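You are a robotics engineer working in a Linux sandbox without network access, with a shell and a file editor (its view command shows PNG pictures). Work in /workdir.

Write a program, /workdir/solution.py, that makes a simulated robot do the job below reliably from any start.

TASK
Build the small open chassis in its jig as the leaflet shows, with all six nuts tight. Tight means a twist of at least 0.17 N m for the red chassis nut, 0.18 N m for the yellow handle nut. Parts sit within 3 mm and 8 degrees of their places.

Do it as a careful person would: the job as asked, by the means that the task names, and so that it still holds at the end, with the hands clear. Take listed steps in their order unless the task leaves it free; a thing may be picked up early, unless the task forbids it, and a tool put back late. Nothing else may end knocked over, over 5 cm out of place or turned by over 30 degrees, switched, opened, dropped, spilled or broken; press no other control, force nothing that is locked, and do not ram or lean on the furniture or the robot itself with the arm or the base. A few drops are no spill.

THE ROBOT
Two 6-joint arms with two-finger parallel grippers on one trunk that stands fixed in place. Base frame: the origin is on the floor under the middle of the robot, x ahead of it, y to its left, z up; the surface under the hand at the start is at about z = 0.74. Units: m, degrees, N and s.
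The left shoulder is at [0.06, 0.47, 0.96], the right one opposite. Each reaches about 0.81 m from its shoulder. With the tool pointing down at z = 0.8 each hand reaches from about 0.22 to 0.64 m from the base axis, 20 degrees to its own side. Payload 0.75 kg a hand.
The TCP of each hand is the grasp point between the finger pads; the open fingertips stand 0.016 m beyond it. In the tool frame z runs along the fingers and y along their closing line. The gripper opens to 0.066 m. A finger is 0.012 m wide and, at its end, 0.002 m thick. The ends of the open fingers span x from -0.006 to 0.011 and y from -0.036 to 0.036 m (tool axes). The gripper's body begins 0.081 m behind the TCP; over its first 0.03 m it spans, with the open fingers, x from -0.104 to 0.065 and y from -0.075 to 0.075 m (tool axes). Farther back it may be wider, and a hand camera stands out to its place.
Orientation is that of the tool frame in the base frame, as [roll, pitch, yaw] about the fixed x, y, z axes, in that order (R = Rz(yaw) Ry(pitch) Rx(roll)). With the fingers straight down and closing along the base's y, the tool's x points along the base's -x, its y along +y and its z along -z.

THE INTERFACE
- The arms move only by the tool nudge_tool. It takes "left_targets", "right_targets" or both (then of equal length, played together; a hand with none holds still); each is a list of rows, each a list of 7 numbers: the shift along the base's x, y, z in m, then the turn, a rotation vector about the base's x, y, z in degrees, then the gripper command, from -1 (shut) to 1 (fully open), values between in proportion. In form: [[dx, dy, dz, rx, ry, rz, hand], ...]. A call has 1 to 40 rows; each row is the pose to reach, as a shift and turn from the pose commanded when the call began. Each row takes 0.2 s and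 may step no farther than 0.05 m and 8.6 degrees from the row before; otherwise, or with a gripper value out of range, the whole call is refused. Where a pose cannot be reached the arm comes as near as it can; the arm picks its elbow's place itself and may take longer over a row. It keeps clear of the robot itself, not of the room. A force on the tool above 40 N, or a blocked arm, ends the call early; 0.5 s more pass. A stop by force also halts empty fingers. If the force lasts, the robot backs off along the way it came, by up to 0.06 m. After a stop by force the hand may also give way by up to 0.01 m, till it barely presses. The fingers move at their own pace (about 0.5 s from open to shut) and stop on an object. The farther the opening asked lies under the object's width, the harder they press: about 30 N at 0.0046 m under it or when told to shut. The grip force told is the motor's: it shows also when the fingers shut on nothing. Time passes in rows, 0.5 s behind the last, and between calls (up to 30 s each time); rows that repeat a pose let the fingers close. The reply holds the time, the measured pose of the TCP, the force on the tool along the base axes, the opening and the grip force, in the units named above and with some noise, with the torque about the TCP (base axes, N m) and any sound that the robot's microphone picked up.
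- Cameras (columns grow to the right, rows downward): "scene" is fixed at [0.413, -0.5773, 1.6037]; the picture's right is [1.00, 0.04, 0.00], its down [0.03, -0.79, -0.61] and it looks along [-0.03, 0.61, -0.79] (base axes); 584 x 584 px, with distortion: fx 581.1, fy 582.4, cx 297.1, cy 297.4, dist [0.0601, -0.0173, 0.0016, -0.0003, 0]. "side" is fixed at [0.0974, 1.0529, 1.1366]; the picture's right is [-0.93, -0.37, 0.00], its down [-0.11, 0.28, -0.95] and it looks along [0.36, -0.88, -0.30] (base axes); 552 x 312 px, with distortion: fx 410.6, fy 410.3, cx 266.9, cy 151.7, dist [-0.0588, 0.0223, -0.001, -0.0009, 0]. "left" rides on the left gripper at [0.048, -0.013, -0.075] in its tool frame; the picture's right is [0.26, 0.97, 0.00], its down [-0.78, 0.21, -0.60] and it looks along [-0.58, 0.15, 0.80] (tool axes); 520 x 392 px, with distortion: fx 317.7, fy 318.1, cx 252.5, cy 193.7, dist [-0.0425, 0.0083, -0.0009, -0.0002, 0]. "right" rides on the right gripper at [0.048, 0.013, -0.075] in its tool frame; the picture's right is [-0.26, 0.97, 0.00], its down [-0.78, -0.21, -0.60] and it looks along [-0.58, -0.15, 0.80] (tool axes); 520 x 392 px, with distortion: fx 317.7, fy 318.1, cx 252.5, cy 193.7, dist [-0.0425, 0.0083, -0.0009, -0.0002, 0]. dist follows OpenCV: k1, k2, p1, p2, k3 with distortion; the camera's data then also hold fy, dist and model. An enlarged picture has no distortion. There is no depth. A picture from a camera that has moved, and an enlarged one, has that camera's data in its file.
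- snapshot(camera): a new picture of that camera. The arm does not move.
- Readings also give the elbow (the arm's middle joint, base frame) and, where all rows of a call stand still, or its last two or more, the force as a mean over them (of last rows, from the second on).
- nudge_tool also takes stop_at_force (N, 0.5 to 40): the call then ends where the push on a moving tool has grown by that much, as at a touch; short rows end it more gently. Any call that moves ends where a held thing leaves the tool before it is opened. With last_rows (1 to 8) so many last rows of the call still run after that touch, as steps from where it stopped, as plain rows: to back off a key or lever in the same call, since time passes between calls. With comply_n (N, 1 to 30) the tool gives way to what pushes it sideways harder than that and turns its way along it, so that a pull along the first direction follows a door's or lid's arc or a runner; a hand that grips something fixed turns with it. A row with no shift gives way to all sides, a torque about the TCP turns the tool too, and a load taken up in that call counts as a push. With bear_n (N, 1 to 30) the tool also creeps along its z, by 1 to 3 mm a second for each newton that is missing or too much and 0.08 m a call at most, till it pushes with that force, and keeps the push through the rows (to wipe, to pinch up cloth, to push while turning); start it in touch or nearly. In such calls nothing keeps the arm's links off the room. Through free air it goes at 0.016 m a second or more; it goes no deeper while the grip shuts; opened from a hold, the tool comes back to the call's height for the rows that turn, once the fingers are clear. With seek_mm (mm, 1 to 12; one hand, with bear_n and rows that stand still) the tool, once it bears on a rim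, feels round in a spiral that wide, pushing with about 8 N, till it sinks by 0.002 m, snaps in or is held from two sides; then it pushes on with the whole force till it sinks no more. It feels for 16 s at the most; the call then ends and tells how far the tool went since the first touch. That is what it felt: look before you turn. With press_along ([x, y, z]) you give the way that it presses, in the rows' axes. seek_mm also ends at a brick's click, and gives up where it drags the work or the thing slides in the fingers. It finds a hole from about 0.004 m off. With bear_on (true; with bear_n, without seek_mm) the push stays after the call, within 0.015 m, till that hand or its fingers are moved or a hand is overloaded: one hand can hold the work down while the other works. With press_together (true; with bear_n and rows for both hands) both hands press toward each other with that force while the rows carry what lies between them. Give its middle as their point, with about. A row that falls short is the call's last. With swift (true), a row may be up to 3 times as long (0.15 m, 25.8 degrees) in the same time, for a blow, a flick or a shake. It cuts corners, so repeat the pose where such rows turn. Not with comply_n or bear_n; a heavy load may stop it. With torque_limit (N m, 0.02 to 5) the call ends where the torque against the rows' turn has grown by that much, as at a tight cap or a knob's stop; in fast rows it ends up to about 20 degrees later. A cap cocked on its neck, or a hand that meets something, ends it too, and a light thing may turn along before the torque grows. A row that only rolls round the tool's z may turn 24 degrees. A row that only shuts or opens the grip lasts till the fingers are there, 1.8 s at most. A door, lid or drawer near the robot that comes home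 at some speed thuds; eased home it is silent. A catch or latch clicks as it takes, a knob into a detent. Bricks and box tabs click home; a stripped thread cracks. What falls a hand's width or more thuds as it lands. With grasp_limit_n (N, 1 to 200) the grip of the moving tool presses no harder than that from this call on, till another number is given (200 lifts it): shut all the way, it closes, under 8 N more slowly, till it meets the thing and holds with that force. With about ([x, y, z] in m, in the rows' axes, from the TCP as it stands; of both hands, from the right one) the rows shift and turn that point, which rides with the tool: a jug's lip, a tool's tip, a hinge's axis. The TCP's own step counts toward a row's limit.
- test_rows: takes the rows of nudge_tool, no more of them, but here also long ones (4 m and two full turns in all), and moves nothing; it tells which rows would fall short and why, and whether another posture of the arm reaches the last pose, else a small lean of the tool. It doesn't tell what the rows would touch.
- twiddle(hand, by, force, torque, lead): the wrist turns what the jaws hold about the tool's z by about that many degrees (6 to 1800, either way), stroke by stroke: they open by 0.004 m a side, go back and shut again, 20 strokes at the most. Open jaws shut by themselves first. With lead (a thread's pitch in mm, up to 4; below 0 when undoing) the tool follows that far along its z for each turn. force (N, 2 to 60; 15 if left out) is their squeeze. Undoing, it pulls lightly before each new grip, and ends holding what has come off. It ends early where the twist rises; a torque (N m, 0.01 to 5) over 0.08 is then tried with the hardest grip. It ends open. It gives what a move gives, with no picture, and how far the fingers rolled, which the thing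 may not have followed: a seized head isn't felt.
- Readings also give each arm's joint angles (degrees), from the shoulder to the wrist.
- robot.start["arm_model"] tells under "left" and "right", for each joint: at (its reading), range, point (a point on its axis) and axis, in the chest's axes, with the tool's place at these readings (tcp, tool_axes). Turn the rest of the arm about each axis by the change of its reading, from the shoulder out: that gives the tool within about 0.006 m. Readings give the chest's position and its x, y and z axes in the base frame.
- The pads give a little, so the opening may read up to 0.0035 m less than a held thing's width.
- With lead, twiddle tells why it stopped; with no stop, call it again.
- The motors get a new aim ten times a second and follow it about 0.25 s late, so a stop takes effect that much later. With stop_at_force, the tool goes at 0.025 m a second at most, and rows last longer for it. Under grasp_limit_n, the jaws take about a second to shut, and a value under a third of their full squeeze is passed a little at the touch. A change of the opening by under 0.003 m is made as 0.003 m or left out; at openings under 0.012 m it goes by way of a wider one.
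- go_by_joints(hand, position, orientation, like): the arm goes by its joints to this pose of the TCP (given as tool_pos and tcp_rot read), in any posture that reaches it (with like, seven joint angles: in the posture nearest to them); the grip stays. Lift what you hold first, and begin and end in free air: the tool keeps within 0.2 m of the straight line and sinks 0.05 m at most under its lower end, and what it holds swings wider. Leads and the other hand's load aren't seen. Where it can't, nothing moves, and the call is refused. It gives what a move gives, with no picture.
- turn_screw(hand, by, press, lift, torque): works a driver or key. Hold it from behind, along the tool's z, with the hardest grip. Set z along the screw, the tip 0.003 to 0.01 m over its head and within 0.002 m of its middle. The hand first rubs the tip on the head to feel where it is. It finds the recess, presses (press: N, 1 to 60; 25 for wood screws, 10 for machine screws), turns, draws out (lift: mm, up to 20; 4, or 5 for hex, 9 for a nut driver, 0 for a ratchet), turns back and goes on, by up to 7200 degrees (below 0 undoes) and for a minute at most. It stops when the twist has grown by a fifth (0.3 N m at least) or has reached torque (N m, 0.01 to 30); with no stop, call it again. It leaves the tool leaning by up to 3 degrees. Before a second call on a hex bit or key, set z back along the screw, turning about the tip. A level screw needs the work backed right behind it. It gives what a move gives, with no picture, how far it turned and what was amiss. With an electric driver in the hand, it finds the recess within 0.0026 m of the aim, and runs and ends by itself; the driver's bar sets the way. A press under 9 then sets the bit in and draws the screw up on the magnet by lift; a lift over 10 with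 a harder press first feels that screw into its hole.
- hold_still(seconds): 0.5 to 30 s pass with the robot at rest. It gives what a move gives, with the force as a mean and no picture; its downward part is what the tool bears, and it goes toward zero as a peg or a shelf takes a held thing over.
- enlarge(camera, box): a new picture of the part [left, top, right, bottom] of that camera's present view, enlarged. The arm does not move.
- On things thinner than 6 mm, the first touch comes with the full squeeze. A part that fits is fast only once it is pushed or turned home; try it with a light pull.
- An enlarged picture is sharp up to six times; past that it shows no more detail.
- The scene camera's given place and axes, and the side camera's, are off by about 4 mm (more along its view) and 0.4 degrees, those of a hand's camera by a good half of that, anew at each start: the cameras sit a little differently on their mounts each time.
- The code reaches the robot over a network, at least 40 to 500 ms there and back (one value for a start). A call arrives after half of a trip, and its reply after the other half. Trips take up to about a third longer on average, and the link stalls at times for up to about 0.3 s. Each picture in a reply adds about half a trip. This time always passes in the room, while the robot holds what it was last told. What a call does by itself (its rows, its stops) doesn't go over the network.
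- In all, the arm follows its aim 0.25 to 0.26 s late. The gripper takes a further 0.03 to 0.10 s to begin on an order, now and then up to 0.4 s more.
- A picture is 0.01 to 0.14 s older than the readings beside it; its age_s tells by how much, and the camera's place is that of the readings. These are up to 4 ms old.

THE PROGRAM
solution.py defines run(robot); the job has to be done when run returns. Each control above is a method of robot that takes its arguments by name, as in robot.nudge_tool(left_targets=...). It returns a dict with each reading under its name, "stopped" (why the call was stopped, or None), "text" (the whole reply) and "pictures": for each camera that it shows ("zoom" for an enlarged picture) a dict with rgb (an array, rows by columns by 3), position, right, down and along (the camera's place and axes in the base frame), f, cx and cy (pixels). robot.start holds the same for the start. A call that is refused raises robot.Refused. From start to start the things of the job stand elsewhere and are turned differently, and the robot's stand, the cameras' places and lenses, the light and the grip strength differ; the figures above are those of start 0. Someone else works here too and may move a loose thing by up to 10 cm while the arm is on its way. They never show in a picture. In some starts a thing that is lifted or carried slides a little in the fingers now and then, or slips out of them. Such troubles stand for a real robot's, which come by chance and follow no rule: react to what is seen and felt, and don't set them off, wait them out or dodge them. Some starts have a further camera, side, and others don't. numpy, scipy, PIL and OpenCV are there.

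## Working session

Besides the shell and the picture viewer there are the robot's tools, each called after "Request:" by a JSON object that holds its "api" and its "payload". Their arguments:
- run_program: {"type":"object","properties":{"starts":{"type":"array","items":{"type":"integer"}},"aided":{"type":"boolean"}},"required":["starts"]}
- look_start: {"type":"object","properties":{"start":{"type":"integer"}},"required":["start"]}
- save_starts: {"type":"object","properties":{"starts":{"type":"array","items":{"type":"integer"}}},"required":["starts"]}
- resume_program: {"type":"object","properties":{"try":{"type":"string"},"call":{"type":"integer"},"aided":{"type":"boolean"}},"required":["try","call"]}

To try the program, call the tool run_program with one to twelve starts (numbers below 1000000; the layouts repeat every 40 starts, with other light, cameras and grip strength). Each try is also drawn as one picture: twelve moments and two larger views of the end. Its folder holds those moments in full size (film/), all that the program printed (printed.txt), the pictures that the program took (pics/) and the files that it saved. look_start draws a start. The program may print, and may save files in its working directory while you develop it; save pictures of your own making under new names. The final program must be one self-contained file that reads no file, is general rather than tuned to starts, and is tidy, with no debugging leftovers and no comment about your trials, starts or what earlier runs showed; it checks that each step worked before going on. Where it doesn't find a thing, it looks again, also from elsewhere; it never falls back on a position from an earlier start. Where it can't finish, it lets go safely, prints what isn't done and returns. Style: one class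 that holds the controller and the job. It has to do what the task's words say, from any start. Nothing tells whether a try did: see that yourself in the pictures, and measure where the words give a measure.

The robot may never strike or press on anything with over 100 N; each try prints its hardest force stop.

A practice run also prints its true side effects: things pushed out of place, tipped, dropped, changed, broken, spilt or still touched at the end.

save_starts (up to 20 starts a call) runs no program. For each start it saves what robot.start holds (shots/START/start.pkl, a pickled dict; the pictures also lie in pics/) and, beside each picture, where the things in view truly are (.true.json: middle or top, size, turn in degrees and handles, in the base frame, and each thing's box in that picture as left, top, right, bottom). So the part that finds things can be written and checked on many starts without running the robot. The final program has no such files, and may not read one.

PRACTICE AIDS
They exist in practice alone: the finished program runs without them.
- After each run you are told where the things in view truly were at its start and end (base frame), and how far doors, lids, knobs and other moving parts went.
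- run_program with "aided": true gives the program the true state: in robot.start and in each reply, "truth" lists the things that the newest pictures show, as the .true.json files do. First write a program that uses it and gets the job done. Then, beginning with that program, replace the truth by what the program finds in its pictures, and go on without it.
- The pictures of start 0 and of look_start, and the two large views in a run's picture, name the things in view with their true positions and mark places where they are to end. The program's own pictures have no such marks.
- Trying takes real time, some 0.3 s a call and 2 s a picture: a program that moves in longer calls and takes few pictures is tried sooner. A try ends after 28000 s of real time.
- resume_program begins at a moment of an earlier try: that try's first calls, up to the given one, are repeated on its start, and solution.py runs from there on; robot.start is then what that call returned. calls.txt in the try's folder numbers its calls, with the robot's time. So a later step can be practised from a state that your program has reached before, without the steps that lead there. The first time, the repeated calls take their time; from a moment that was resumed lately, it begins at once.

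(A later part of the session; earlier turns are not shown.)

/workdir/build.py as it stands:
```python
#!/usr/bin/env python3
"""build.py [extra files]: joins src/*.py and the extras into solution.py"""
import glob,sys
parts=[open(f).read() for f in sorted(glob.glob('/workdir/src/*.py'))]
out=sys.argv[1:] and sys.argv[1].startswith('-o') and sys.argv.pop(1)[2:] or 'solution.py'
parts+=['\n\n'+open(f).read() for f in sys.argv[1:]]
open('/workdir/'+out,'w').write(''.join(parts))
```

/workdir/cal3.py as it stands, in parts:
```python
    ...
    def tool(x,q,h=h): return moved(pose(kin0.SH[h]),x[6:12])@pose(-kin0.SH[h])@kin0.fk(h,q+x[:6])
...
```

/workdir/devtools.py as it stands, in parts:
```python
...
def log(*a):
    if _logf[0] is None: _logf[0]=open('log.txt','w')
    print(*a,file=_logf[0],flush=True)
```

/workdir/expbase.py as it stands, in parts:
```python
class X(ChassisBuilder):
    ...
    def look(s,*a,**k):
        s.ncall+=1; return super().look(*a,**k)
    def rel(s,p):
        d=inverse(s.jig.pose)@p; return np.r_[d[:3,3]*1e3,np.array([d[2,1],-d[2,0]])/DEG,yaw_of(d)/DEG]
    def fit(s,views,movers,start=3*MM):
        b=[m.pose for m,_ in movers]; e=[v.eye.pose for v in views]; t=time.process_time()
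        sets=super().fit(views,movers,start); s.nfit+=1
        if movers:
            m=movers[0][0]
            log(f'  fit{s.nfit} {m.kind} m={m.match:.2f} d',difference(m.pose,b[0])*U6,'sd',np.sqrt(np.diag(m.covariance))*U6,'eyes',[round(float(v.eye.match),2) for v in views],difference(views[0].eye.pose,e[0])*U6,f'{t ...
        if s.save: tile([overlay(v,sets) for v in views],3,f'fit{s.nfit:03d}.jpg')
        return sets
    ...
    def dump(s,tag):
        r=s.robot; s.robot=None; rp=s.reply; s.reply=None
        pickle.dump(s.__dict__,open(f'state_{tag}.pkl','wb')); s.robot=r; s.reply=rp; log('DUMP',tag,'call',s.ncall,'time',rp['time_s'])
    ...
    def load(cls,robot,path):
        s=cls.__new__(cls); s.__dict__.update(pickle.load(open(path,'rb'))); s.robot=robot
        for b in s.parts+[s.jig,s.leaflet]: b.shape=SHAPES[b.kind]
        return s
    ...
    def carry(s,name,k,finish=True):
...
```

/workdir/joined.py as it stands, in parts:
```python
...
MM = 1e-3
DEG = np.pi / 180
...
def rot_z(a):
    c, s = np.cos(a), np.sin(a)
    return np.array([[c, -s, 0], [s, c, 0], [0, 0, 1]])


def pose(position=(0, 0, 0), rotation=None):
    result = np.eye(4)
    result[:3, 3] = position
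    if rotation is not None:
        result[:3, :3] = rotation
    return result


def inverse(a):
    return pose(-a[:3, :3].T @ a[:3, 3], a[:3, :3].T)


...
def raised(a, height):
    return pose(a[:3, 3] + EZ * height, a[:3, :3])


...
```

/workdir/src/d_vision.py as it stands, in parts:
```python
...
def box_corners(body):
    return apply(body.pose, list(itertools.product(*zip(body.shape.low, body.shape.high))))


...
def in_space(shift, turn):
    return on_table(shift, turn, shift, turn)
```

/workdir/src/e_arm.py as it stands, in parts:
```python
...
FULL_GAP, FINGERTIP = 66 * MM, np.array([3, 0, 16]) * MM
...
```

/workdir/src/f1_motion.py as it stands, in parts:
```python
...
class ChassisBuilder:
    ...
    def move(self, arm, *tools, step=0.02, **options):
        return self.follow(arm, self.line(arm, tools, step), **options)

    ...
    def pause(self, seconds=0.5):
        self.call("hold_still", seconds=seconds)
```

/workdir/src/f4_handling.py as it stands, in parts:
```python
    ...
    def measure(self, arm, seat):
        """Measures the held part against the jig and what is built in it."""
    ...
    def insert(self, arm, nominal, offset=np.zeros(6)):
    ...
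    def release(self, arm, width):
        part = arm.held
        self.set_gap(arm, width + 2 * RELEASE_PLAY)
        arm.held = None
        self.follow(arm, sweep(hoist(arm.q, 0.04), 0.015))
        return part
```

```bash
cd /workdir/runs/014_start0 && grep -v "travel\|^left\|^right" log.txt | cut -c1-200 | sed 's/  */ /g'
```

```text
mount 0.7407801296026487 [ 1.32 -2.02 -2.29 -0.08 -0.03 -0.21]
mount 0.7586889984781858 [ 1.78 3.57 -0.69 0.02 -0.16 0.11]
jig [475.4 144.93 739.99] 0.3227435516955816 0.6594198323950868
eyes [np.float64(0.7632260329314209), np.float64(0.6874027058543055)]
[ 0.13 0.18 0.11 0.8 1.39 -3.46] [-1.29 -8.93 -0.26 0.22 -0.2 0. ] [ 0. -0.04 -0.01 -0.02 -0.31 -0. ]
[ 0.41 0.01 -0.07 -0.48 1.92 3.98] [ 4.23 -6.22 -1.36 -0.19 -0.23 0.01] [ 0. 0.03 0.01 0.32 -0.39 0. ]
DUMP setup call 38 time 113.5
CARRY foot 0 left 0.4 0.024 [0. 0. 7.5] 0.0 
 fit2 foot m=0.64 d [-4.48 -6.67 -0. 0. 0. 0.78] sd [0.33 1.53 0.01 0. 0. 0.41] eyes [0.65] [-1.88 0.14 1.95 -0.19 -0.01 0.01] 0.1s
 fit3 foot m=0.67 d [ 0.57 0.38 0. -0. -0. 0.02] sd [0.63 1.35 0.01 0. 0. 0.45] eyes [0.6] [ 0.65 -0.24 -1.75 0.13 -0.02 -0.02] 0.1s
 settle 1 0.99 [ 0.29 -0.95 4.85 -0.15 -0.09 -0.2 ]
 hold m=0.68 [ 0.24 -0.19 1.74 -0.13 -0.26 0.09] gap 0.0228 30.2
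 fit4 foot m=0.65 d [-0.49 -0.01 -0.2 -0.16 0.05 -0.22] sd [0.07 0.09 0.08 0.2 0.27 0.37] eyes [0.69, 0.74, 0.7] [-0.2 0.22 -0.27 -0.11 0.12 -0.02] 0.1s
 settle 3 0.47 [ 2.13 -0.67 5.04 -0.25 -0.32 -0.69]
 fit5 foot m=0.66 d [ 0.21 -0.12 0.02 0.11 -0.13 0.09] sd [0.06 0.09 0.08 0.21 0.27 0.37] eyes [0.68, 0.73, 0.7] [ 0.06 -0.16 -0.01 0.01 -0.08 -0.04] 0.1s
 settle 0 0.23 [ 1.85 -0.79 5.19 -0.14 -0.46 -0.58]
 fit6 foot m=0.69 d [-0.24 -0.07 0.4 0. -0.02 0.08] sd [0.07 0.1 0.08 0.23 0.28 0.39] eyes [0.72, 0.75, 0.69] [ 0.01 -0.05 0.31 0.04 0.11 -0.02] 0.2s
 seat [ 60. 90. 8.25 0. 0. 180. ] part [ 59.82 90.38 10.5 -0.02 0.3 179.44] [ 2.5 -0.8 3. ]
 fit7 foot m=0.71 d [-0.17 -0.07 -0.21 0.1 -0.11 -0.1 ] sd [0.1 0.12 0.2 0.25 0.34 0.6 ] eyes [0.73, 0.76, 0.7] [-0.08 -0.24 -0.21 0.05 0.1 0.05] 0.1s
 down [ 59.83 90.39 8.66 -0.25 0.08 179.66] [-14.7 5.8 3.1]
 fit8 foot m=0.73 d [-1. 1.9 0.12 -0.3 0.28 0.1 ] sd [0.07 0.08 0.09 0.18 0.16 0.39] eyes [0.74, 0.77, 0.71] [ 0.32 0. 0.59 -0.1 0.04 -0. ] 0.1s
 RESULT [ 59.91 90.07 8.37 0.3 -0.28 179.88]
DUMP foot0 call 73 time 160.4
CARRY foot 1 left 1.4 0.006 [ 0. 0. 26.29] 14.999999999999995 
 fit9 foot m=0.76 d [-5.33 -6.04 -0. 0. 0. 0.61] sd [0.14 0.16 0.01 0. 0. 0.82] eyes [0.73] [-0.75 -0.2 0.51 0. -0.09 0.04] 0.1s
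 fit10 foot m=0.70 d [ 0.29 -0.32 -0. -0. 0. -0.17] sd [0.19 0.2 0.01 0. 0. 0.36] eyes [0.7] [ 0.63 -0.22 -0.53 -0.06 0.17 0.13] 0.1s
 settle 1 0.56 [ 2.31 -1.63 6.41 -0.56 -0.53 -0.23]
 hold m=0.61 [-0.24 -0.38 1.21 -0.43 -0.58 -0.09] gap 0.0042 30.5
 fit11 foot m=0.65 d [-0.11 0.33 -4.26 0.52 0.21 -0.19] sd [0.07 0.1 0.07 0.4 0.3 0.31] eyes [0.71, 0.68, 0.71] [-0.09 0.52 -0.43 -0.08 0.08 -0.09] 0.2s
 settle 10 0.6 [ 0.91 -0.53 3.37 0.77 0.64 -0.08]
 fit12 foot m=0.64 d [-0.34 -0.34 -0.28 -0.03 0.06 0.03] sd [0.07 0.1 0.07 0.41 0.29 0.3 ] eyes [0.69, 0.68, 0.69] [-0.31 -0.34 -0.22 -0.01 0.04 0. ] 0.2s
 settle 0 0.55 [ 0.76 -0.65 3.35 0.66 0.67 -0.03]
 fit13 foot m=0.69 d [0.25 0.25 0.22 0.37 0.01 0.06] sd [0.07 0.1 0.07 0.41 0.32 0.31] eyes [0.7, 0.69, 0.69] [ 0.11 0.24 0.14 0.04 -0.01 -0.01] 0.1s
 seat [ 60. -90. 8.25 0. -0. -90. ] part [ 59.71 -89.56 9.21 -1.01 1.29 -89.95] [-15.9 13.2 1.8]
 fit14 foot m=0.71 d [-0.01 0.21 -0.21 -0.06 -0.34 0.1 ] sd [0.1 0.14 0.1 0.54 0.4 0.42] eyes [0.74, 0.7, 0.69] [-0.12 0.03 -0.2 0.01 -0.05 0.03] 0.2s
 down [ 60.66 -90.18 8.28 0.45 -0.24 -90.06] [ 15.5 -14. -2.4]
 fit15 foot m=0.74 d [-0.9 0.68 0.06 -0.13 -0.18 -0.16] sd [0.06 0.07 0.08 0.16 0.1 0.34] eyes [0.72, 0.74, 0.71] [-0.1 -0.47 0.32 0.07 0.01 0.05] 0.1s
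 RESULT [ 60.61 -90.25 8.31 0.18 -0.13 -90.05]
DUMP foot1 call 114 time 216.4
CARRY foot 2 left 0.5 0.024 [0. 0. 7.5] 0.0 
 fit16 foot m=0.57 d [-4.53 -4.23 -0. 0. 0. -0. ] sd [1.37 1.35 0.01 0. 0. 0.44] eyes [0.62] [1.22 1.15 0.13 0.09 0. 0.08] 0.1s
 fit17 foot m=0.66 d [ 0.46 0.45 -0. 0. -0. 0.5 ] sd [1.18 1.18 0.01 0. 0. 0.45] eyes [0.69] [ 1.08 0.54 -0.46 -0.02 0.16 0.02] 0.1s
 settle 1 0.42 [ 3.39 -1.76 5.02 -0.51 -1.12 -0.51]
 hold m=0.63 [-0.03 -0.23 0.52 -0.44 2.48 -0.19] gap 0.0228 29.8
 fit18 foot m=0.70 d [ 0.09 0.01 -0.48 0.61 -2.61 0.29] sd [0.08 0.1 0.08 0.2 0.27 0.39] eyes [0.7, 0.7, 0.73] [-0.1 -0.17 -0.19 0.02 0.06 0.06] 0.2s
 settle 12 0.49 [ 2.26 -1.09 4.45 -0.53 -1. 0.12]
 fit19 foot m=0.69 d [ 0.07 -0.25 0.02 0.01 -0.19 -0.4 ] sd [0.07 0.09 0.08 0.21 0.25 0.38] eyes [0.71, 0.71, 0.73] [ 0.04 -0.19 -0.15 0.01 -0.03 -0.03] 0.2s
 settle 3 0.32 [ 2. -1.19 4.59 -0.46 -1.12 -0.35]
 fit20 foot m=0.67 d [ 0.05 0.05 -0.21 0.03 0.06 0.07] sd [0.07 0.1 0.08 0.22 0.26 0.4 ] eyes [0.73, 0.69, 0.71] [ 0.12 -0.01 -0.14 0.01 0.04 0.03] 0.2s
 seat [-60. 90. 8.25 0. -0. -90. ] part [-59.6 89.99 10.9 0.66 -0.17 -90.3 ] [ 1. -1. 3.9]
 fit21 foot m=0.67 d [-0.04 -0.1 0.54 0.15 -0.17 -0.07] sd [0.07 0.1 0.08 0.22 0.26 0.4 ] eyes [0.73, 0.71, 0.72] [ 0.05 -0.32 0.47 0.12 0.09 0.02] 0.2s
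 down [-60.27 90.03 8.85 0.16 0.05 -89.96] [-9.2 6. 4.9]
 fit22 foot m=0.75 d [-0.28 0.27 0.14 -0. 0.01 0.72] sd [0.07 0.08 0.09 0.17 0.15 0.38] eyes [0.72, 0.75, 0.74] [-0.25 0.02 -0.59 -0.01 -0.1 -0.05] 0.2s
 RESULT [-60.32 89.82 8.39 -0.01 -0. -89.36]
DUMP foot2 call 160 time 276.9
CARRY foot 3 right 1.7 0.024 [0. 0. 9.61] 25.000000000000004 
 fit23 foot m=0.72 d [-3.8 -4.55 -0. -0. -0. -0.51] sd [0.52 0.42 0.01 0. 0. 9.91] eyes [0.72] [-0.36 -0.57 -0.07 -0.04 0.05 -0.02] 0.1s
 fit24 foot m=0.65 d [ 0.45 -0.12 -0. -0. -0. 1.09] sd [0.31 0.17 0.01 0. 0. 0.41] eyes [0.46] [ 0.71 -0.32 -0.57 0.1 0.13 0.08] 0.1s
 settle 1 0.99 [ 0.63 2.07 4.97 0.55 -0.41 0.11]
 hold m=0.61 [-0.34 0.81 0.37 -0.12 0.69 -0.02] gap 0.0228 30.3
 fit25 foot m=0.69 d [ 0.29 0.09 -0.86 0.7 -0.12 -0.34] sd [0.08 0.12 0.07 0.28 0.11 0.48] eyes [0.71, 0.62, 0.73] [ 0.31 -0.34 -0.6 0.03 0.05 0.05] 0.2s
 settle 3 0.42 [ 0.74 1.06 4.24 0.66 -0.83 -0.78]
 fit26 foot m=0.68 d [-0.24 0.06 -0.03 -0.02 0.04 0.23] sd [0.08 0.12 0.07 0.27 0.11 0.5 ] eyes [0.7, 0.61, 0.72] [-0.19 0.06 -0.02 0.02 0.03 -0. ] 0.2s
 settle 1 0.47 [ 0.47 1.01 4.11 0.62 -0.73 -0.63]
 fit27 foot m=0.68 d [ 0.12 -0.16 0.02 0.19 0.07 0.15] sd [0.08 0.13 0.07 0.27 0.11 0.53] eyes [0.7, 0.59, 0.71] [ 0.24 -0.21 0.02 0. 0.06 0.02] 0.2s
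 seat [-60. -90. 8.25 0. -0. -90. ] part [-60.33 -90.18 9.85 0.56 0.57 -90.4 ] [-5.4 -6.6 4.9]
 fit28 foot m=0.67 d [ 0.11 -0.07 -0.04 -0.35 0. 0.23] sd [0.09 0.18 0.1 0.29 0.12 0.76] eyes [0.7, 0.6, 0.71] [-0.03 -0.04 -0.16 0.06 -0.1 -0.04] 0.2s
 down [-60.35 -90.01 8.22 -0.08 -0.17 -89.65] [-12.9 -14.1 3.6]
 fit29 foot m=0.74 d [-1.48 0.15 -0.05 -0.09 -0.08 -0.16] sd [0.06 0.12 0.08 0.21 0.09 0.38] eyes [0.74, 0.65, 0.74] [-0.16 0.38 0.35 -0.12 0.07 0.05] 0.2s
 RESULT [-60.18 -90.08 8.2 0.08 -0.1 -89.89]
DUMP foot3 call 197 time 335.4
CARRY long 0 left 0.2 0.02 [0. 0. 6.44] 4.999999999999992 
 fit30 long m=0.73 d [ 0.71 -1.15 0. 0. -0. -0.59] sd [1.29 1.27 0.01 0. 0. 0.25] eyes [0.66] [ 1.35 0.56 2.46 0.37 0.3 -0.04] 0.2s
 fit31 long m=0.69 d [-0.35 -0.06 -0. -0. -0. 0.07] sd [1.18 1.1 0.01 0. 0. 0.24] eyes [0.68] [ 0.87 0.6 -2.57 -0.05 -0.16 0.05] 0.1s
 settle 1 0.88 [ 3.15 0.09 6.06 -0.08 -0.78 0.23]
 hold m=0.63 [ 1.52 0.82 -1.71 -0.21 -1.06 -0.19] gap 0.0194 30.3
 fit32 long m=0.67 d [-0.1 1.69 1.59 1.03 -1.18 0.37] sd [0.1 0.13 0.07 0.05 0.23 0.05] eyes [0.65, 0.75, 0.72] [-0.11 1.09 0.37 -0.01 -0.1 -0.04] 0.3s
 settle 11 0.28 [ 0.7 -0.57 4.28 -0.44 -0.68 0.08]
 fit33 long m=0.66 d [-0.2 -0.03 -0.25 0.01 -0.29 0.1 ] sd [0.09 0.12 0.07 0.05 0.23 0.04] eyes [0.65, 0.76, 0.71] [-0.31 0.42 -0.32 -0.12 -0.02 0.03] 0.3s
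 settle 2 0.5 [ 0.62 -0.78 3.32 -0.54 -1.03 0. ]
 fit34 long m=0.67 d [ 0.12 -0.12 0.24 0.02 -0.1 -0. ] sd [0.09 0.11 0.06 0.04 0.22 0.04] eyes [0.65, 0.74, 0.71] [ 0.2 -0.14 0.38 0.03 0.07 -0.05] 0.3s
 seat [ 60.24 -0.2 22.55 0. -0. -89.84] part [ 58.14 0.73 69.86 0.41 -0.14 -89.83] [-16.2 11.2 -0.3]
 fit35 long m=0.64 d [-0.36 0.29 -0.19 0.11 0.91 0.03] sd [0.08 0.1 0.06 0.04 0.2 0.03] eyes [0.69, 0.71, 0.71] [ 0.63 0.23 -0.28 0.01 0.52 0.04] 0.3s
 down [ 61.02 -0.97 22.81 -0.57 -0.07 -89.92] [-9.1 5.3 3.3]
 fit36 long m=0.61 d [ 0.6 0.75 -0.05 0.04 -0.49 0.05] sd [0.07 0.09 0.06 0.04 0.18 0.03] eyes [0.69, 0.72, 0.68] [-0.37 -0.07 0.27 0.1 -0.08 -0.03] 0.3s
 RESULT [ 61.06 -0.89 22.5 0.49 0.03 -89.89]
DUMP long0 call 243 time 407.9
CARRY long 1 left 0.1 0.02 [0. 0. 6.] 0.0 
 fit37 long m=0.74 d [-1.18 -1.83 -0. 0. -0. 0.36] sd [0.43 0.25 0.01 0. 0. 0.19] eyes [0.7] [ 0.24 0.5 -0.03 -0.2 0.09 0.01] 0.1s
 fit38 long m=0.70 d [-0.28 0.08 -0. 0. 0. 0.06] sd [1.29 0.23 0.01 0. 0. 0.23] eyes [0.71] [ 0.18 0.83 0.02 -0.18 0. 0.03] 0.1s
 settle 4 0.97 [ 1.77 -1.45 5.34 -0.42 -0.49 0.25]
 hold m=0.66 [ 1.3 -0.33 -1.11 -1.02 -0.92 -0.49] gap 0.0194 30.2
 fit39 long m=0.68 d [-0.03 1.29 1.39 1.06 -0.87 0.42] sd [0.09 0.17 0.08 0.07 0.25 0.04] eyes [0.65, 0.74, 0.69] [-0.12 -0.04 0.92 0.15 0.06 0.13] 0.3s
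 settle 9 0.48 [ 1.67 -1.28 5.97 -0.23 -0.25 -0.13]
 fit40 long m=0.68 d [-0. -0.18 0.1 -0.05 -0.2 0.05] sd [0.09 0.17 0.08 0.07 0.24 0.04] eyes [0.64, 0.74, 0.68] [ 0.02 -0.17 0. 0.05 0.03 0.01] 0.3s
 settle 1 0.35 [ 1.62 -1.3 6.08 -0.28 -0.44 -0.07]
 fit41 long m=0.68 d [-0.2 0.09 -0.15 0.1 0.46 0.07] sd [0.09 0.15 0.07 0.06 0.25 0.04] eyes [0.63, 0.71, 0.68] [ 0.46 0.05 -1.05 -0.11 0.16 -0.13] 0.4s
 seat [-60.38 -0.42 22.55 0. -0. -89.98] part [-62.25 0.84 70.72 -1.25 0.7 -89.96] [-7.9 8. 0.4]
 fit42 long m=0.66 d [ 0.01 0.23 -0.25 0. 0.26 -0.01] sd [0.08 0.14 0.06 0.06 0.23 0.03] eyes [0.63, 0.72, 0.65] [ 0.71 0.17 -0.28 -0.06 0.3 -0.06] 0.3s
 down [-59.93 -1.02 22.59 -0.57 0.12 -90.12] [-1.6 3. 7.6]
 fit43 long m=0.67 d [ 0.63 -0.63 0.05 0.03 0.26 -0.01] sd [0.08 0.09 0.06 0.04 0.2 0.03] eyes [0.65, 0.73, 0.66] [-0.67 0.1 0.49 0.06 -0.26 -0.05] 0.4s
 RESULT [-59.88 -1.19 22.6 -0.26 0.03 -90.13]
DUMP long1 call 287 time 468.2
CARRY cross 0 left 0.4 0.02 [-20. 0. 6.87] 10.000000000000012 
 fit44 cross m=0.62 d [ 2.45 0.19 -0. 0. 0. 0.15] sd [1.35 1.35 0.01 0. 0. 0.26] eyes [0.67] [ 1.19 1.01 0.07 -0.26 -0.14 -0.02] 0.1s
 fit45 cross m=0.61 d [-1.03 0.65 -0. -0. -0. -0.28] sd [1.28 1.29 0.01 0. 0. 0.26] eyes [0.64] [ 0.34 -0.31 1.4 0.3 0.6 -0.03] 0.1s
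 settle 1 0.97 [ 2.64 -1.27 4.98 -0.1 -0.82 0.06]
 hold m=0.54 [-0.26 -0.62 1.64 0.79 0.81 -0.29] gap 0.0194 29.9
 fit46 cross m=0.59 d [-0. -0.19 -0.23 -1.3 -0.08 0.39] sd [0.05 0.11 0.07 0.19 0.05 0.07] eyes [0.5, 0.7, 0.68] [-0.04 -0.74 0.88 0.35 0.42 0.16] 0.3s
 settle 19 0.44 [ 0.97 -0.4 4.37 -0.84 -0.33 -0.02]
 fit47 cross m=0.60 d [-0.06 -0.02 0.12 0.14 0.04 0.01] sd [0.05 0.11 0.06 0.18 0.05 0.06] eyes [0.52, 0.69, 0.68] [ 0.15 -0.53 -0.13 0.33 0.03 0.2 ] 0.3s
 settle 1 0.37 [ 0.88 -0.61 4.49 -0.7 -0.29 -0. ]
 fit48 cross m=0.61 d [ 0.01 0.35 -0.08 0.54 -0.04 0.02] sd [0.05 0.1 0.06 0.17 0.05 0.06] eyes [0.53, 0.69, 0.66] [-0.15 -0.45 -0.23 0.3 -0.14 0.12] 0.4s
 seat [ 0.11 89.57 42.55 -0. -0. 0.11] part [-0.8 90.3 72.51 0.21 0.31 0.12] [-1.9 2. 2.9]
 fit49 cross m=0.60 d [ 0.25 -1.6 -0.03 -0.97 0.05 -0.12] sd [0.04 0.08 0.06 0.15 0.05 0.06] eyes [0.62, 0.69, 0.63] [ 0.67 0.16 -1.01 -0.76 -0.27 -0.17] 0.4s
 down [ 0.31 88.4 42.76 -1.01 0.07 0.14] [-0.9 -0.2 6.9]
 fit50 cross m=0.63 d [ 0.3 0.36 0.06 -0.52 0.2 0.19] sd [0.04 0.07 0.06 0.11 0.04 0.05] eyes [0.64, 0.69, 0.64] [-0.49 0.6 -0.29 -0.01 -0.11 -0.39] 0.4s
 RESULT [ 0.43 88.54 42.61 -0.52 0.2 0.27]
DUMP cross0 call 338 time 533.9
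CARRY cross 1 left 0.5 0.02 [-20. 0. 6.87] 10.000000000000012 
 fit51 cross m=0.59 d [ 0.78 0.19 -0. -0. 0. 0.55] sd [1.54 1.54 0.01 0. 0. 0.27] eyes [0.59] [-0.02 -0. 0.75 0.39 -0.24 -0. ] 0.1s
 fit52 cross m=0.64 d [-0.67 -1.01 0. 0. 0. 0.51] sd [1.42 1.44 0.01 0. 0. 0.27] eyes [0.64] [ 0.09 0.14 -2.09 -0.4 -0.14 0.01] 0.1s
 settle 1 0.81 [ 2.19 1.14 6.71 0.01 -0.77 -0.34]
 hold m=0.55 [-0.27 -0.11 0.44 -0.03 0.01 -1.14] gap 0.0194 30.4
STOPPED stopped in row 5 (left hand): the held thing left the tool; the commanded pose is now the measured one
```

View /workdir/runs/014_start0/film.png

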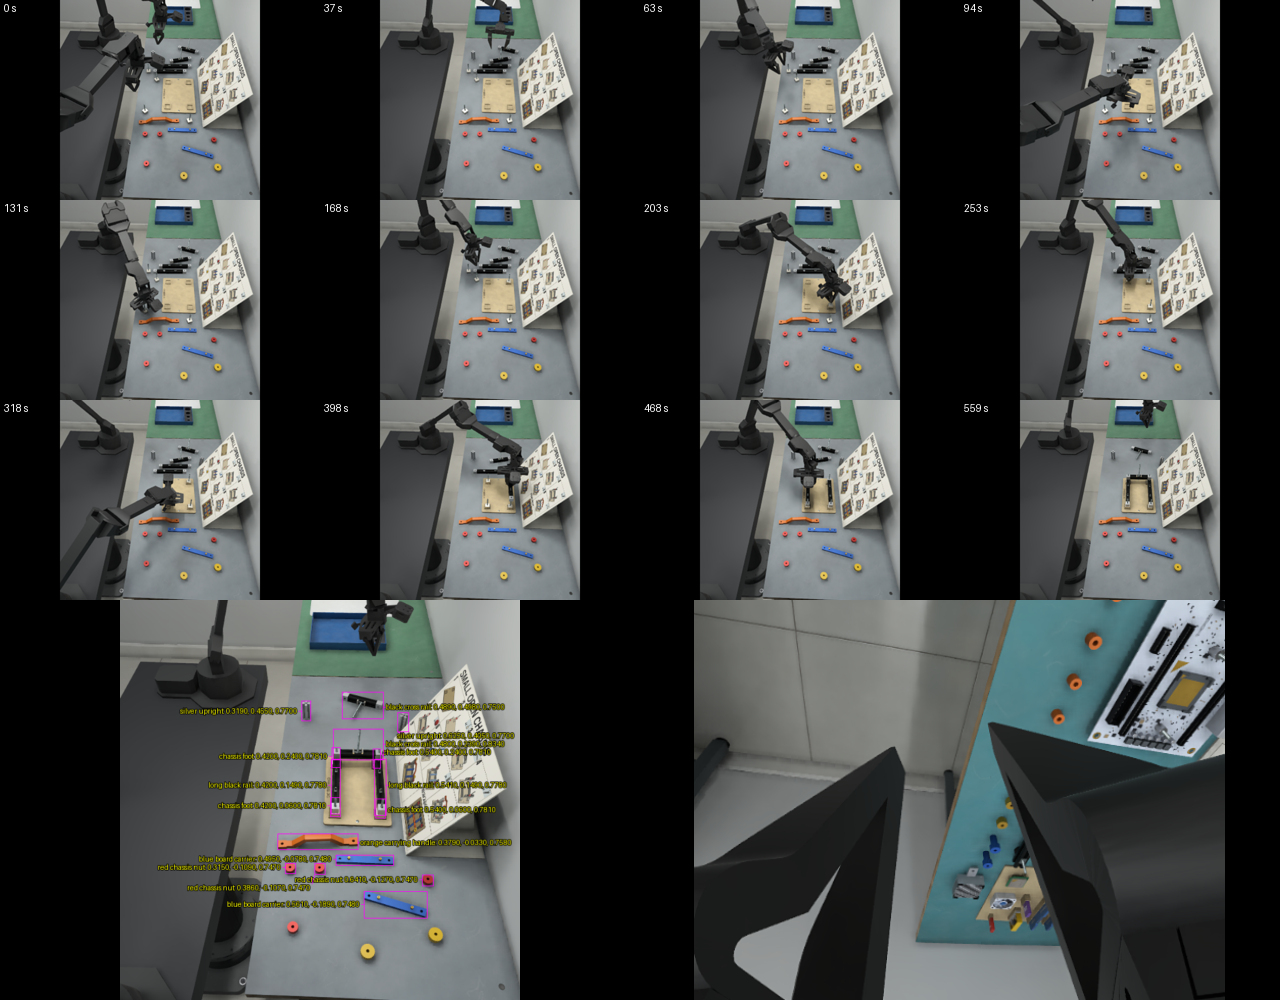

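```bash
cd /workdir/runs/014_start0 && tail -4 log.txt | cut -c1-250; tail -14 calls.txt; python3 -c "
import cv2,numpy as np
a=[cv2.imread(f'fit{n:03d}.jpg') for n in (33,47,50)]
cv2.imwrite('/tmp/a.png',np.vstack([i[:500] for i in a]))"; ls -l --time-style=full-iso pics | awk '{print $7,$9}' | grep png | sed -n 20,40p
```

```text
    settle 1 0.81 [ 2.19  1.14  6.71  0.01 -0.77 -0.34]
  hold m=0.55 [-0.27 -0.11  0.44 -0.03  0.01 -1.14] gap 0.0194 30.4
STOPPED stopped in row 5 (left hand): the held thing left the tool; the commanded pose is now the measured one
  travel left False [-48.44  45.16  59.67   7.08  67.21 -48.36] [ 60.81 -25.2   29.83 -13.93  -6.16  87.02] 0.6s
337 534.7 s enlarge
338 535.2 s enlarge
339 542.0 s nudge_tool
340 543.6 s nudge_tool
341 543.9 s enlarge
342 546.0 s nudge_tool
343 546.3 s enlarge
344 548.3 s nudge_tool
345 549.6 s nudge_tool
346 551.6 s nudge_tool
347 553.4 s nudge_tool
348 555.5 s nudge_tool
349 555.8 s enlarge
350 558.8 s nudge_tool
00:00:00.000000000 047_zoom.png
00:00:00.000000000 051_zoom.png
00:00:00.000000000 056_zoom.png
00:00:00.000000000 058_zoom.png
00:00:00.000000000 065_zoom.png
00:00:00.000000000 068_zoom.png
00:00:00.000000000 069_zoom.png
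00:00:00.000000000 070_zoom.png
00:00:00.000000000 075_zoom.png
00:00:00.000000000 076_zoom.png
00:00:00.000000000 077_zoom.png
00:00:00.000000000 079_zoom.png
00:00:00.000000000 080_zoom.png
00:00:00.000000000 081_zoom.png
00:00:00.000000000 084_zoom.png
00:00:00.000000000 085_zoom.png
00:00:00.000000000 086_zoom.png
00:00:00.000000000 089_zoom.png
00:00:00.000000000 090_zoom.png
00:00:00.000000000 091_zoom.png
00:00:00.000000000 095_zoom.png
```

View /tmp/a.png

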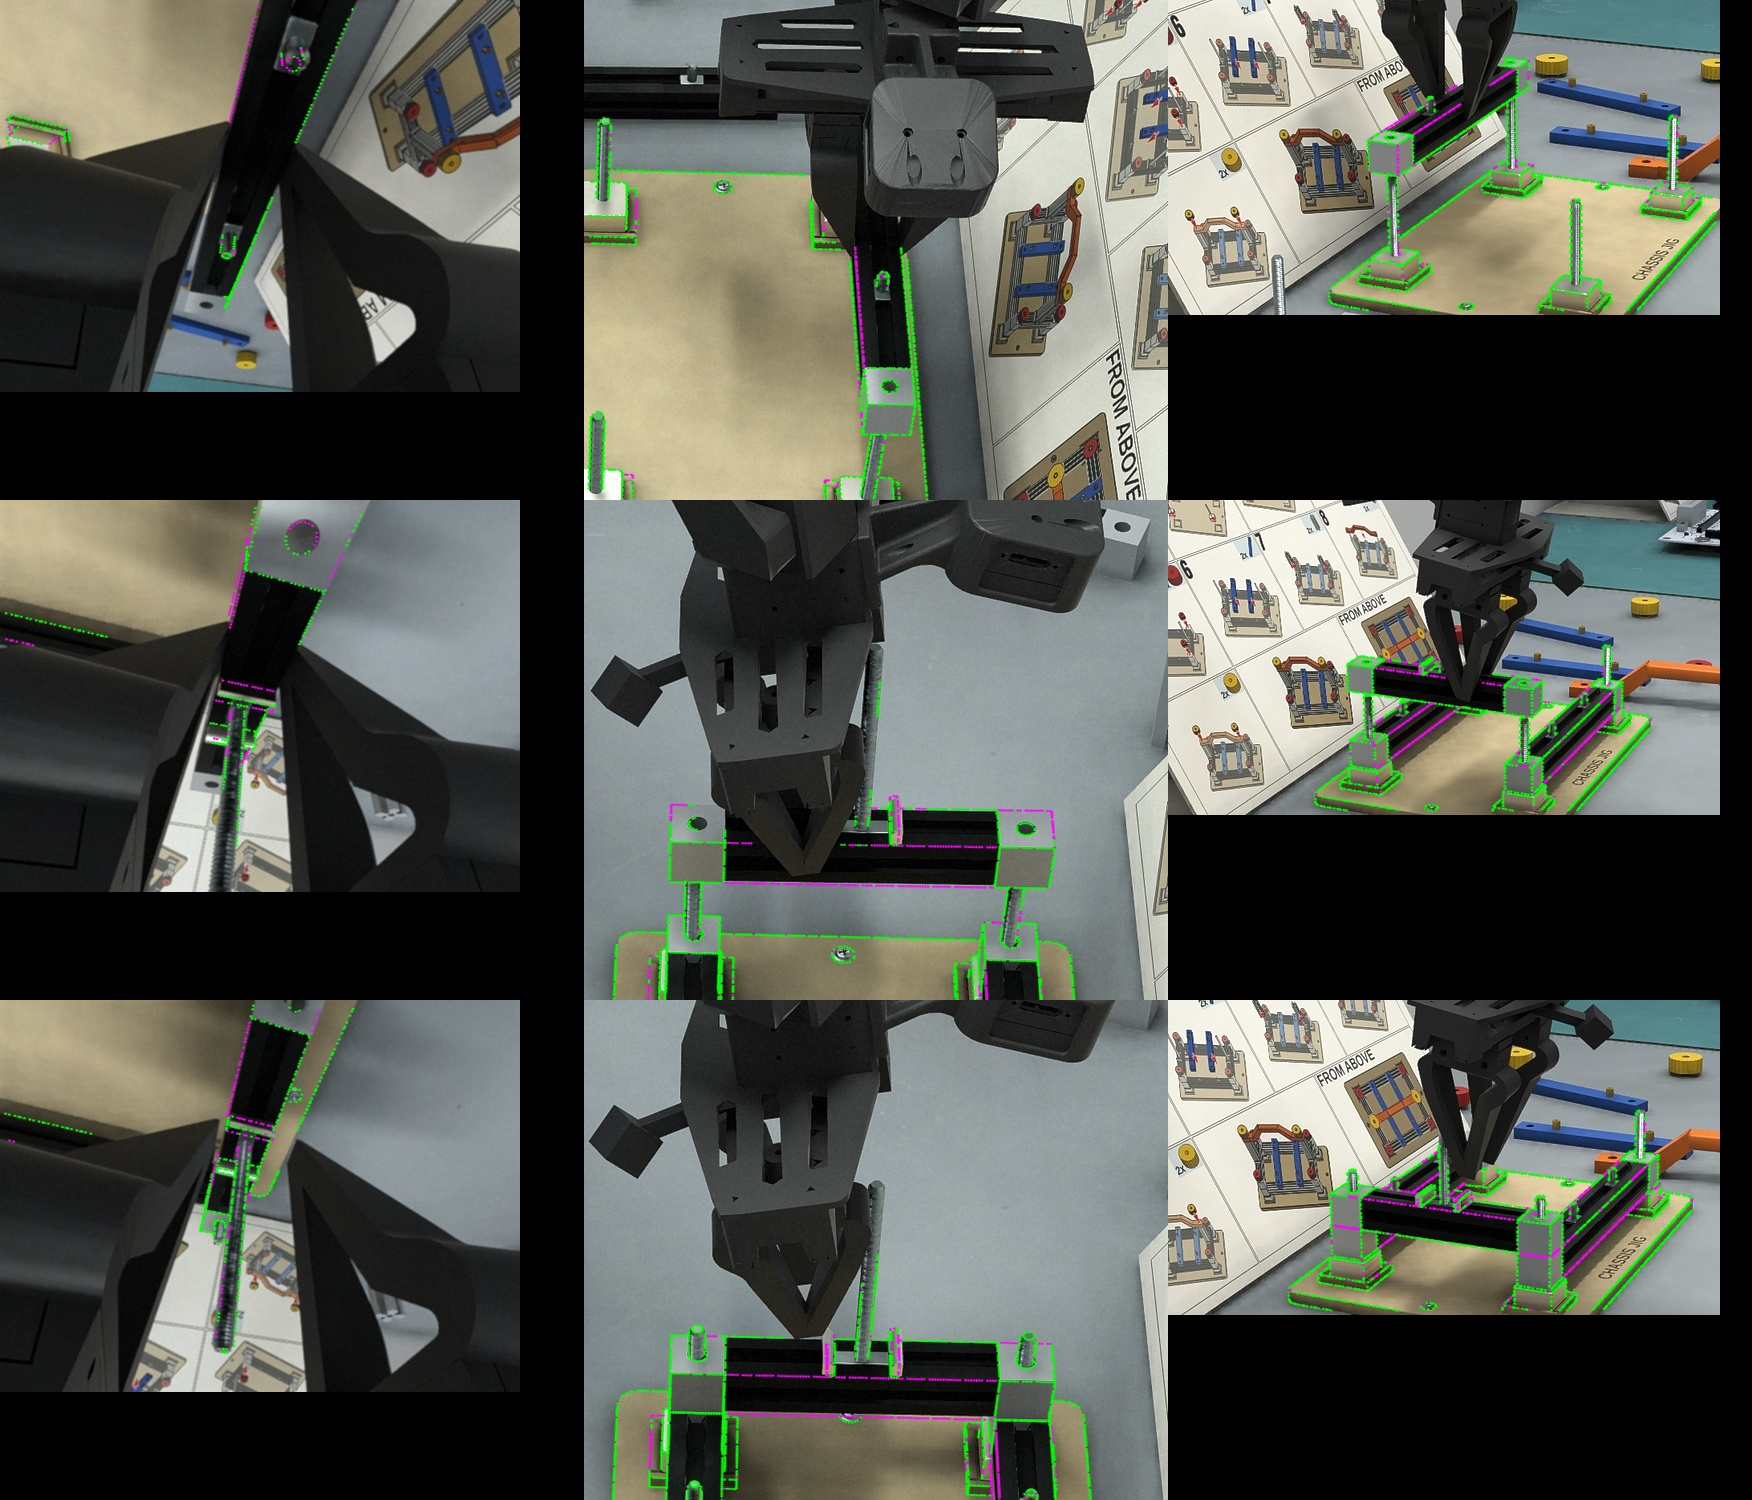

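```bash
cd /workdir && cat > exp6.py <<'EOF'
def see(s,a,p,tag):
    views=[s.look(cam,box_corners(p),0.02) for cam in (a.hand,*s.eyes)]
    s.fit(views,[(p,in_space(2*MM,2*DEG))],2*MM); log('  SEE',tag,s.rel(p.pose),'tool',s.rel(a.tool@pose(FINGERTIP)),a.force,a.torque,a.gap)
def run(robot):
    s=X.load(robot,'/workdir/runs/014_start0/state_cross0.pkl'); s.pause(2.0)
    s.carry('cross',1)
    c,nominal=s.carry('red',2,finish=False); a=c.arm; p=a.held
    s.dump('nutheld')
    seat=s.insert(a,nominal); log('  seat',s.rel(seat),'part',s.rel(p.pose),a.force)
    s.dump('nuton')
    s.move(a,raised(pose([*seat[:2,3],p.pose[2,3]],p.pose[:3,:3]),-4*MM)@inverse(a.grasp),step=0.002); s.measure(a,seat); log('pressed',s.rel(p.pose),a.force)
    base=pose([*seat[:2,3],p.pose[2,3]-2*MM],p.pose[:3,:3])
    s.move(a,*[base@pose(rotation=rot_z(-k*10*DEG))@inverse(a.grasp) for k in range(1,6)],step=0.02); s.measure(a,seat); log('turned',s.rel(p.pose),a.force,a.torque)
    s.release(a,c.width); see(s,a,p,'released'); s.dump('nutfree')
EOF
python3 build.py devtools.py expbase.py exp6.py
```

```text
(no output)
```

Request:
{"api": "resume_program", "payload": {"try": "014_start0", "call": 338}}

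```text
start 0: the program crashed; ended at 561 s after 13 calls; force stops 0; side effects: none; picture: runs/015_start0/film.png
truly, at the start (base frame, m): chassis foot middle [0.298, 0.329, 0.773], turned -86.0 degrees; chassis foot middle [0.303, 0.027, 0.773], turned 134.0 degrees; chassis foot middle [0.352, 0.258, 0.773], turned -58.0 degrees; chassis foot middle [0.533, -0.024, 0.773], turned -162.0 degrees; long black rail middle [0.429, 0.329, 0.755], turned 1.0 degrees; black cross rail middle [0.496, 0.438, 0.791], turned 13.0 degrees; silver upright middle [0.319, 0.455, 0.77], turned -45.0 degrees; blue board carrier middle [0.495, -0.078, 0.748], turned 0.0 degrees; long black rail middle [0.461, 0.377, 0.755], turned 2.0 degrees; black cross rail middle [0.55, 0.542, 0.791], turned -21.0 degrees; silver upright middle [0.625, 0.405, 0.77], turned 64.0 degrees; blue board carrier middle [0.561, -0.189, 0.748], turned -16.0 degrees; orange carrying handle middle [0.379, -0.033, 0.758], turned 5.0 degrees; red chassis nut middle [0.315, -0.109, 0.747], turned -87.0 degrees; red chassis nut middle [0.641, -0.127, 0.747], turned 156.0 degrees; red chassis nut middle [0.386, -0.107, 0.747], turned 89.0 degrees
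truly, at the end (base frame, m): chassis foot middle [0.42, 0.24, 0.781], turned -90.0 degrees; chassis foot middle [0.54, 0.24, 0.781], turned -179.0 degrees; chassis foot middle [0.54, 0.06, 0.781], turned -90.0 degrees; chassis foot middle [0.42, 0.06, 0.781], turned -90.0 degrees; long black rail middle [0.42, 0.149, 0.778], turned -90.0 degrees; black cross rail middle [0.48, 0.239, 0.834], turned 0.0 degrees; silver upright middle [0.319, 0.455, 0.77], turned -45.0 degrees; blue board carrier middle [0.495, -0.078, 0.748], turned 0.0 degrees; long black rail middle [0.541, 0.149, 0.778], turned -90.0 degrees; black cross rail middle [0.517, 0.555, 0.791], turned -20.0 degrees; silver upright middle [0.625, 0.405, 0.77], turned 64.0 degrees; blue board carrier middle [0.561, -0.189, 0.748], turned -16.0 degrees; orange carrying handle middle [0.379, -0.033, 0.758], turned 5.0 degrees; red chassis nut middle [0.315, -0.109, 0.747], turned -87.0 degrees; red chassis nut middle [0.641, -0.127, 0.747], turned 156.0 degrees; red chassis nut middle [0.386, -0.107, 0.747], turned 89.0 degrees
Traceback (most recent call last):
  File "solution.py", line 1478, in run
    s.carry('cross',1)
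    ~~~~~~~^^^^^^^^^^^
  File "solution.py", line 1454, in carry
    seat=s.insert(a,nominal); log('  seat',s.rel(seat),'part',s.rel(a.held.pose),a.force)
  File "solution.py", line 1341, in insert
    assert self.travel(arm, self.joints_to(arm, raised(nominal, kind.depth + 0.012) @ inverse(arm.grasp)))
           ~~~~~~~~~~~^^^^^^^^^^^^^^^^^^^^^^^^^^^^^^^^^^^^^^^^^^^^^^^^^^^^^^^^^^^^^^^^^^^^^^^^^^^^^^^^^^^^
AssertionError
```

```bash
cd /workdir/runs/015* && grep -v "travel\|^left\|^right" log.txt | cut -c1-200 | sed 's/  */ /g'
```

```text
CARRY cross 1 left 0.5 0.02 [-20. 0. 6.87] 10.000000000000012 
 fit51 cross m=0.59 d [ 0.78 0.24 -0. -0. 0. 0.61] sd [1.54 1.54 0.01 0. 0. 0.27] eyes [0.59] [-0.02 -0.01 0.75 0.49 -0.31 -0. ] 0.1s
 fit52 cross m=0.64 d [-0.74 -1.27 0. 0. 0. 0.49] sd [1.42 1.44 0.01 0. 0. 0.27] eyes [0.64] [ 0.1 0.18 -1.95 -0.53 -0.05 0.01] 0.1s
 settle 1 1.0 [ 3. 1.38 5.82 0.23 -0.91 0.2 ]
 hold m=0.57 [-0.08 0.01 -0.11 -0.05 -0.39 -0.89] gap 0.0194 30.0
STOPPED stopped in row 5 (left hand): the held thing left the tool; the commanded pose is now the measured one
```

```bash
cd /workdir && sed -i "/s.carry('cross',1)/d" exp6.py && python3 build.py devtools.py expbase.py exp6.py
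```

```text
(no output)
```

Request:
{"api": "resume_program", "payload": {"try": "014_start0", "call": 338}}

```text
start 0: the program ran to its end; ended at 594 s after 41 calls; force stops 0; side effects: none; picture: runs/016_start0/film.png
truly, at the start (base frame, m): chassis foot middle [0.298, 0.329, 0.773], turned -86.0 degrees; chassis foot middle [0.303, 0.027, 0.773], turned 134.0 degrees; chassis foot middle [0.352, 0.258, 0.773], turned -58.0 degrees; chassis foot middle [0.533, -0.024, 0.773], turned -162.0 degrees; long black rail middle [0.429, 0.329, 0.755], turned 1.0 degrees; black cross rail middle [0.496, 0.438, 0.791], turned 13.0 degrees; silver upright middle [0.319, 0.455, 0.77], turned -45.0 degrees; blue board carrier middle [0.495, -0.078, 0.748], turned 0.0 degrees; long black rail middle [0.461, 0.377, 0.755], turned 2.0 degrees; black cross rail middle [0.55, 0.542, 0.791], turned -21.0 degrees; silver upright middle [0.625, 0.405, 0.77], turned 64.0 degrees; blue board carrier middle [0.561, -0.189, 0.748], turned -16.0 degrees; orange carrying handle middle [0.379, -0.033, 0.758], turned 5.0 degrees; red chassis nut middle [0.315, -0.109, 0.747], turned -87.0 degrees; red chassis nut middle [0.641, -0.127, 0.747], turned 156.0 degrees; red chassis nut middle [0.386, -0.107, 0.747], turned 89.0 degrees
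truly, at the end (base frame, m): chassis foot middle [0.42, 0.24, 0.781], turned -90.0 degrees; chassis foot middle [0.54, 0.24, 0.781], turned -179.0 degrees; chassis foot middle [0.54, 0.06, 0.781], turned -90.0 degrees; chassis foot middle [0.42, 0.06, 0.781], turned -90.0 degrees; long black rail middle [0.42, 0.149, 0.778], turned -90.0 degrees; black cross rail middle [0.48, 0.239, 0.834], turned 0.0 degrees; silver upright middle [0.319, 0.455, 0.77], turned -45.0 degrees; blue board carrier middle [0.495, -0.078, 0.748], turned 0.0 degrees; long black rail middle [0.541, 0.149, 0.778], turned -90.0 degrees; black cross rail middle [0.55, 0.542, 0.791], turned -21.0 degrees; silver upright middle [0.625, 0.405, 0.77], turned 64.0 degrees; blue board carrier middle [0.561, -0.189, 0.748], turned -16.0 degrees; orange carrying handle middle [0.379, -0.033, 0.758], turned 5.0 degrees; red chassis nut middle [0.42, 0.24, 0.816], turned -116.0 degrees; red chassis nut middle [0.641, -0.127, 0.747], turned 156.0 degrees; red chassis nut middle [0.386, -0.107, 0.747], turned 89.0 degrees
```

```bash
cd /workdir/runs/016* && grep -v "^left\|^right" log.txt | cut -c1-200 | sed 's/  */ /g'; ls
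```

```text
CARRY red 2 left 0.6 0.024 [0. 0. 6.29] 14.999999999999995 
 travel left True [-65.45 51.1 43.01 -2.91 69.07 10.64] [-0.05 -0.38 0.28 0.08 0.06 -0.25] 0.2s
 fit51 red m=0.53 d [-2.3 -6.23 0. -0. -0. 5.45] sd [1.72 1.73 0.01 0. 0. 3.36] eyes [0.53] [ 0.05 0.14 -2.74 0.15 0.06 0. ] 0.1s
 fit52 red m=0.58 d [-0.18 0.51 0. -0. 0. -3.4 ] sd [1.48 1.47 0.01 0. 0. 2.86] eyes [0.58] [ 0.03 -0.07 -1.76 0.05 0.02 0. ] 0.1s
 settle 2 0.5 [ 0.89 -2.06 5.36 -0.18 -0.16 0.17]
 hold m=0.61 [ 0.04 -0.15 -0.2 0.4 0.11 -0.3 ] gap 0.0213 29.9
DUMP nutheld call 351 time 558.6
 travel left True [-30.81 14.87 113.63 -7.63 34.73 21.9 ] [-0.2 0.15 0.35 -0.11 -0.81 -0.02] 0.2s
 fit53 red m=0.69 d [-0.14 -0. -0.31 -0.12 -0.22 0.05] sd [0.09 0.11 0.05 0.35 0.39 1.89] eyes [0.54, 0.68, 0.6] [-0.36 0.16 -0.35 -0.19 -0.06 0.16] 0.4s
 settle 4 0.33 [ 1.59 -0.73 4.63 -0.09 -0.63 0.29]
 fit54 red m=0.69 d [ 0.12 -0.13 -0.07 -0.14 0.01 -0.11] sd [0.09 0.11 0.05 0.35 0.4 1.89] eyes [0.52, 0.68, 0.59] [ 0.07 0.03 -0.06 -0.06 -0.01 -0.01] 0.4s
 settle 0 0.3 [ 1.65 -0.76 4.87 -0.35 -0.64 0.2 ]
 fit55 red m=0.68 d [-0.18 0.17 0.31 0.78 0.39 0.07] sd [0.09 0.11 0.05 0.35 0.41 1.9 ] eyes [0.53, 0.69, 0.59] [-0.11 0.03 0.25 -0. 0.01 -0.01] 0.4s
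 seat [-60.09 89.52 62.55 0. -0. -60. ] part [-57.85 88.29 78.81 0.48 0.09 -59.69] [-4. 1.5 10. ]
DUMP nuton call 366 time 576.8
 fit56 red m=0.67 d [-0.55 0.64 0.24 3.52 3.78 0.22] sd [0.09 0.11 0.05 0.36 0.45 1.89] eyes [0.52, 0.69, 0.59] [ 0.23 -0.13 -0.31 0.11 0.01 -0.03] 0.4s
pressed [-57.14 87.71 78.59 -0.75 4.24 -59.47] [ 3.9 -2.9 9.1]
 fit57 red m=0.69 d [-0.25 -0.18 0. 0.33 0.19 0.02] sd [0.08 0.1 0.05 0.28 0.42 1.87] eyes [0.59, 0.68, 0.57] [ 0.02 -0.76 -0.43 0.08 0.02 -0.12] 0.4s
turned [ -60.52 89.25 76.78 -3.9 2.15 -109.16] [-8.7 3.2 0.7] [-0.04 -0.24 0.14]
 fit58 red m=0.67 d [ 0.68 0.83 -4.35 -3.22 -3.19 0.83] sd [0.07 0.09 0.04 0.24 0.3 1.68] eyes [0.59, 0.68, 0.6] [-0.08 0.86 0.77 0.02 -0. -0.07] 0.4s
 SEE released [ -60.23 89.69 72.77 -0.06 0.12 -108.37] tool [-59.16 86.13 124.55 -3.25 17.99 87.74] [ 0.6 -0.9 -7.3] [-0.17 -0.25 0.16] 0.0304
DUMP nutfree call 379 time 592.0
calls.txt
film
film.png
fit051.jpg
fit052.jpg
fit053.jpg
fit054.jpg
fit055.jpg
fit056.jpg
fit057.jpg
fit058.jpg
log.txt
pics
printed.txt
solution.py
state_nutfree.pkl
state_nutheld.pkl
state_nuton.pkl
```

```bash
cd /workdir/runs/016_start0 && python3 -c "
import cv2,numpy as np
a=[cv2.imread(f'fit{n:03d}.jpg') for n in (54,56,58)]
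cv2.imwrite('/tmp/a.png',np.vstack([i[:500] for i in a]))"; head -3 calls.txt; tail -2 calls.txt
```

```text
1 1.0 s go_by_joints
2 1.3 s enlarge
3 2.5 s go_by_joints
378 592.9 s enlarge
379 593.4 s enlarge
```

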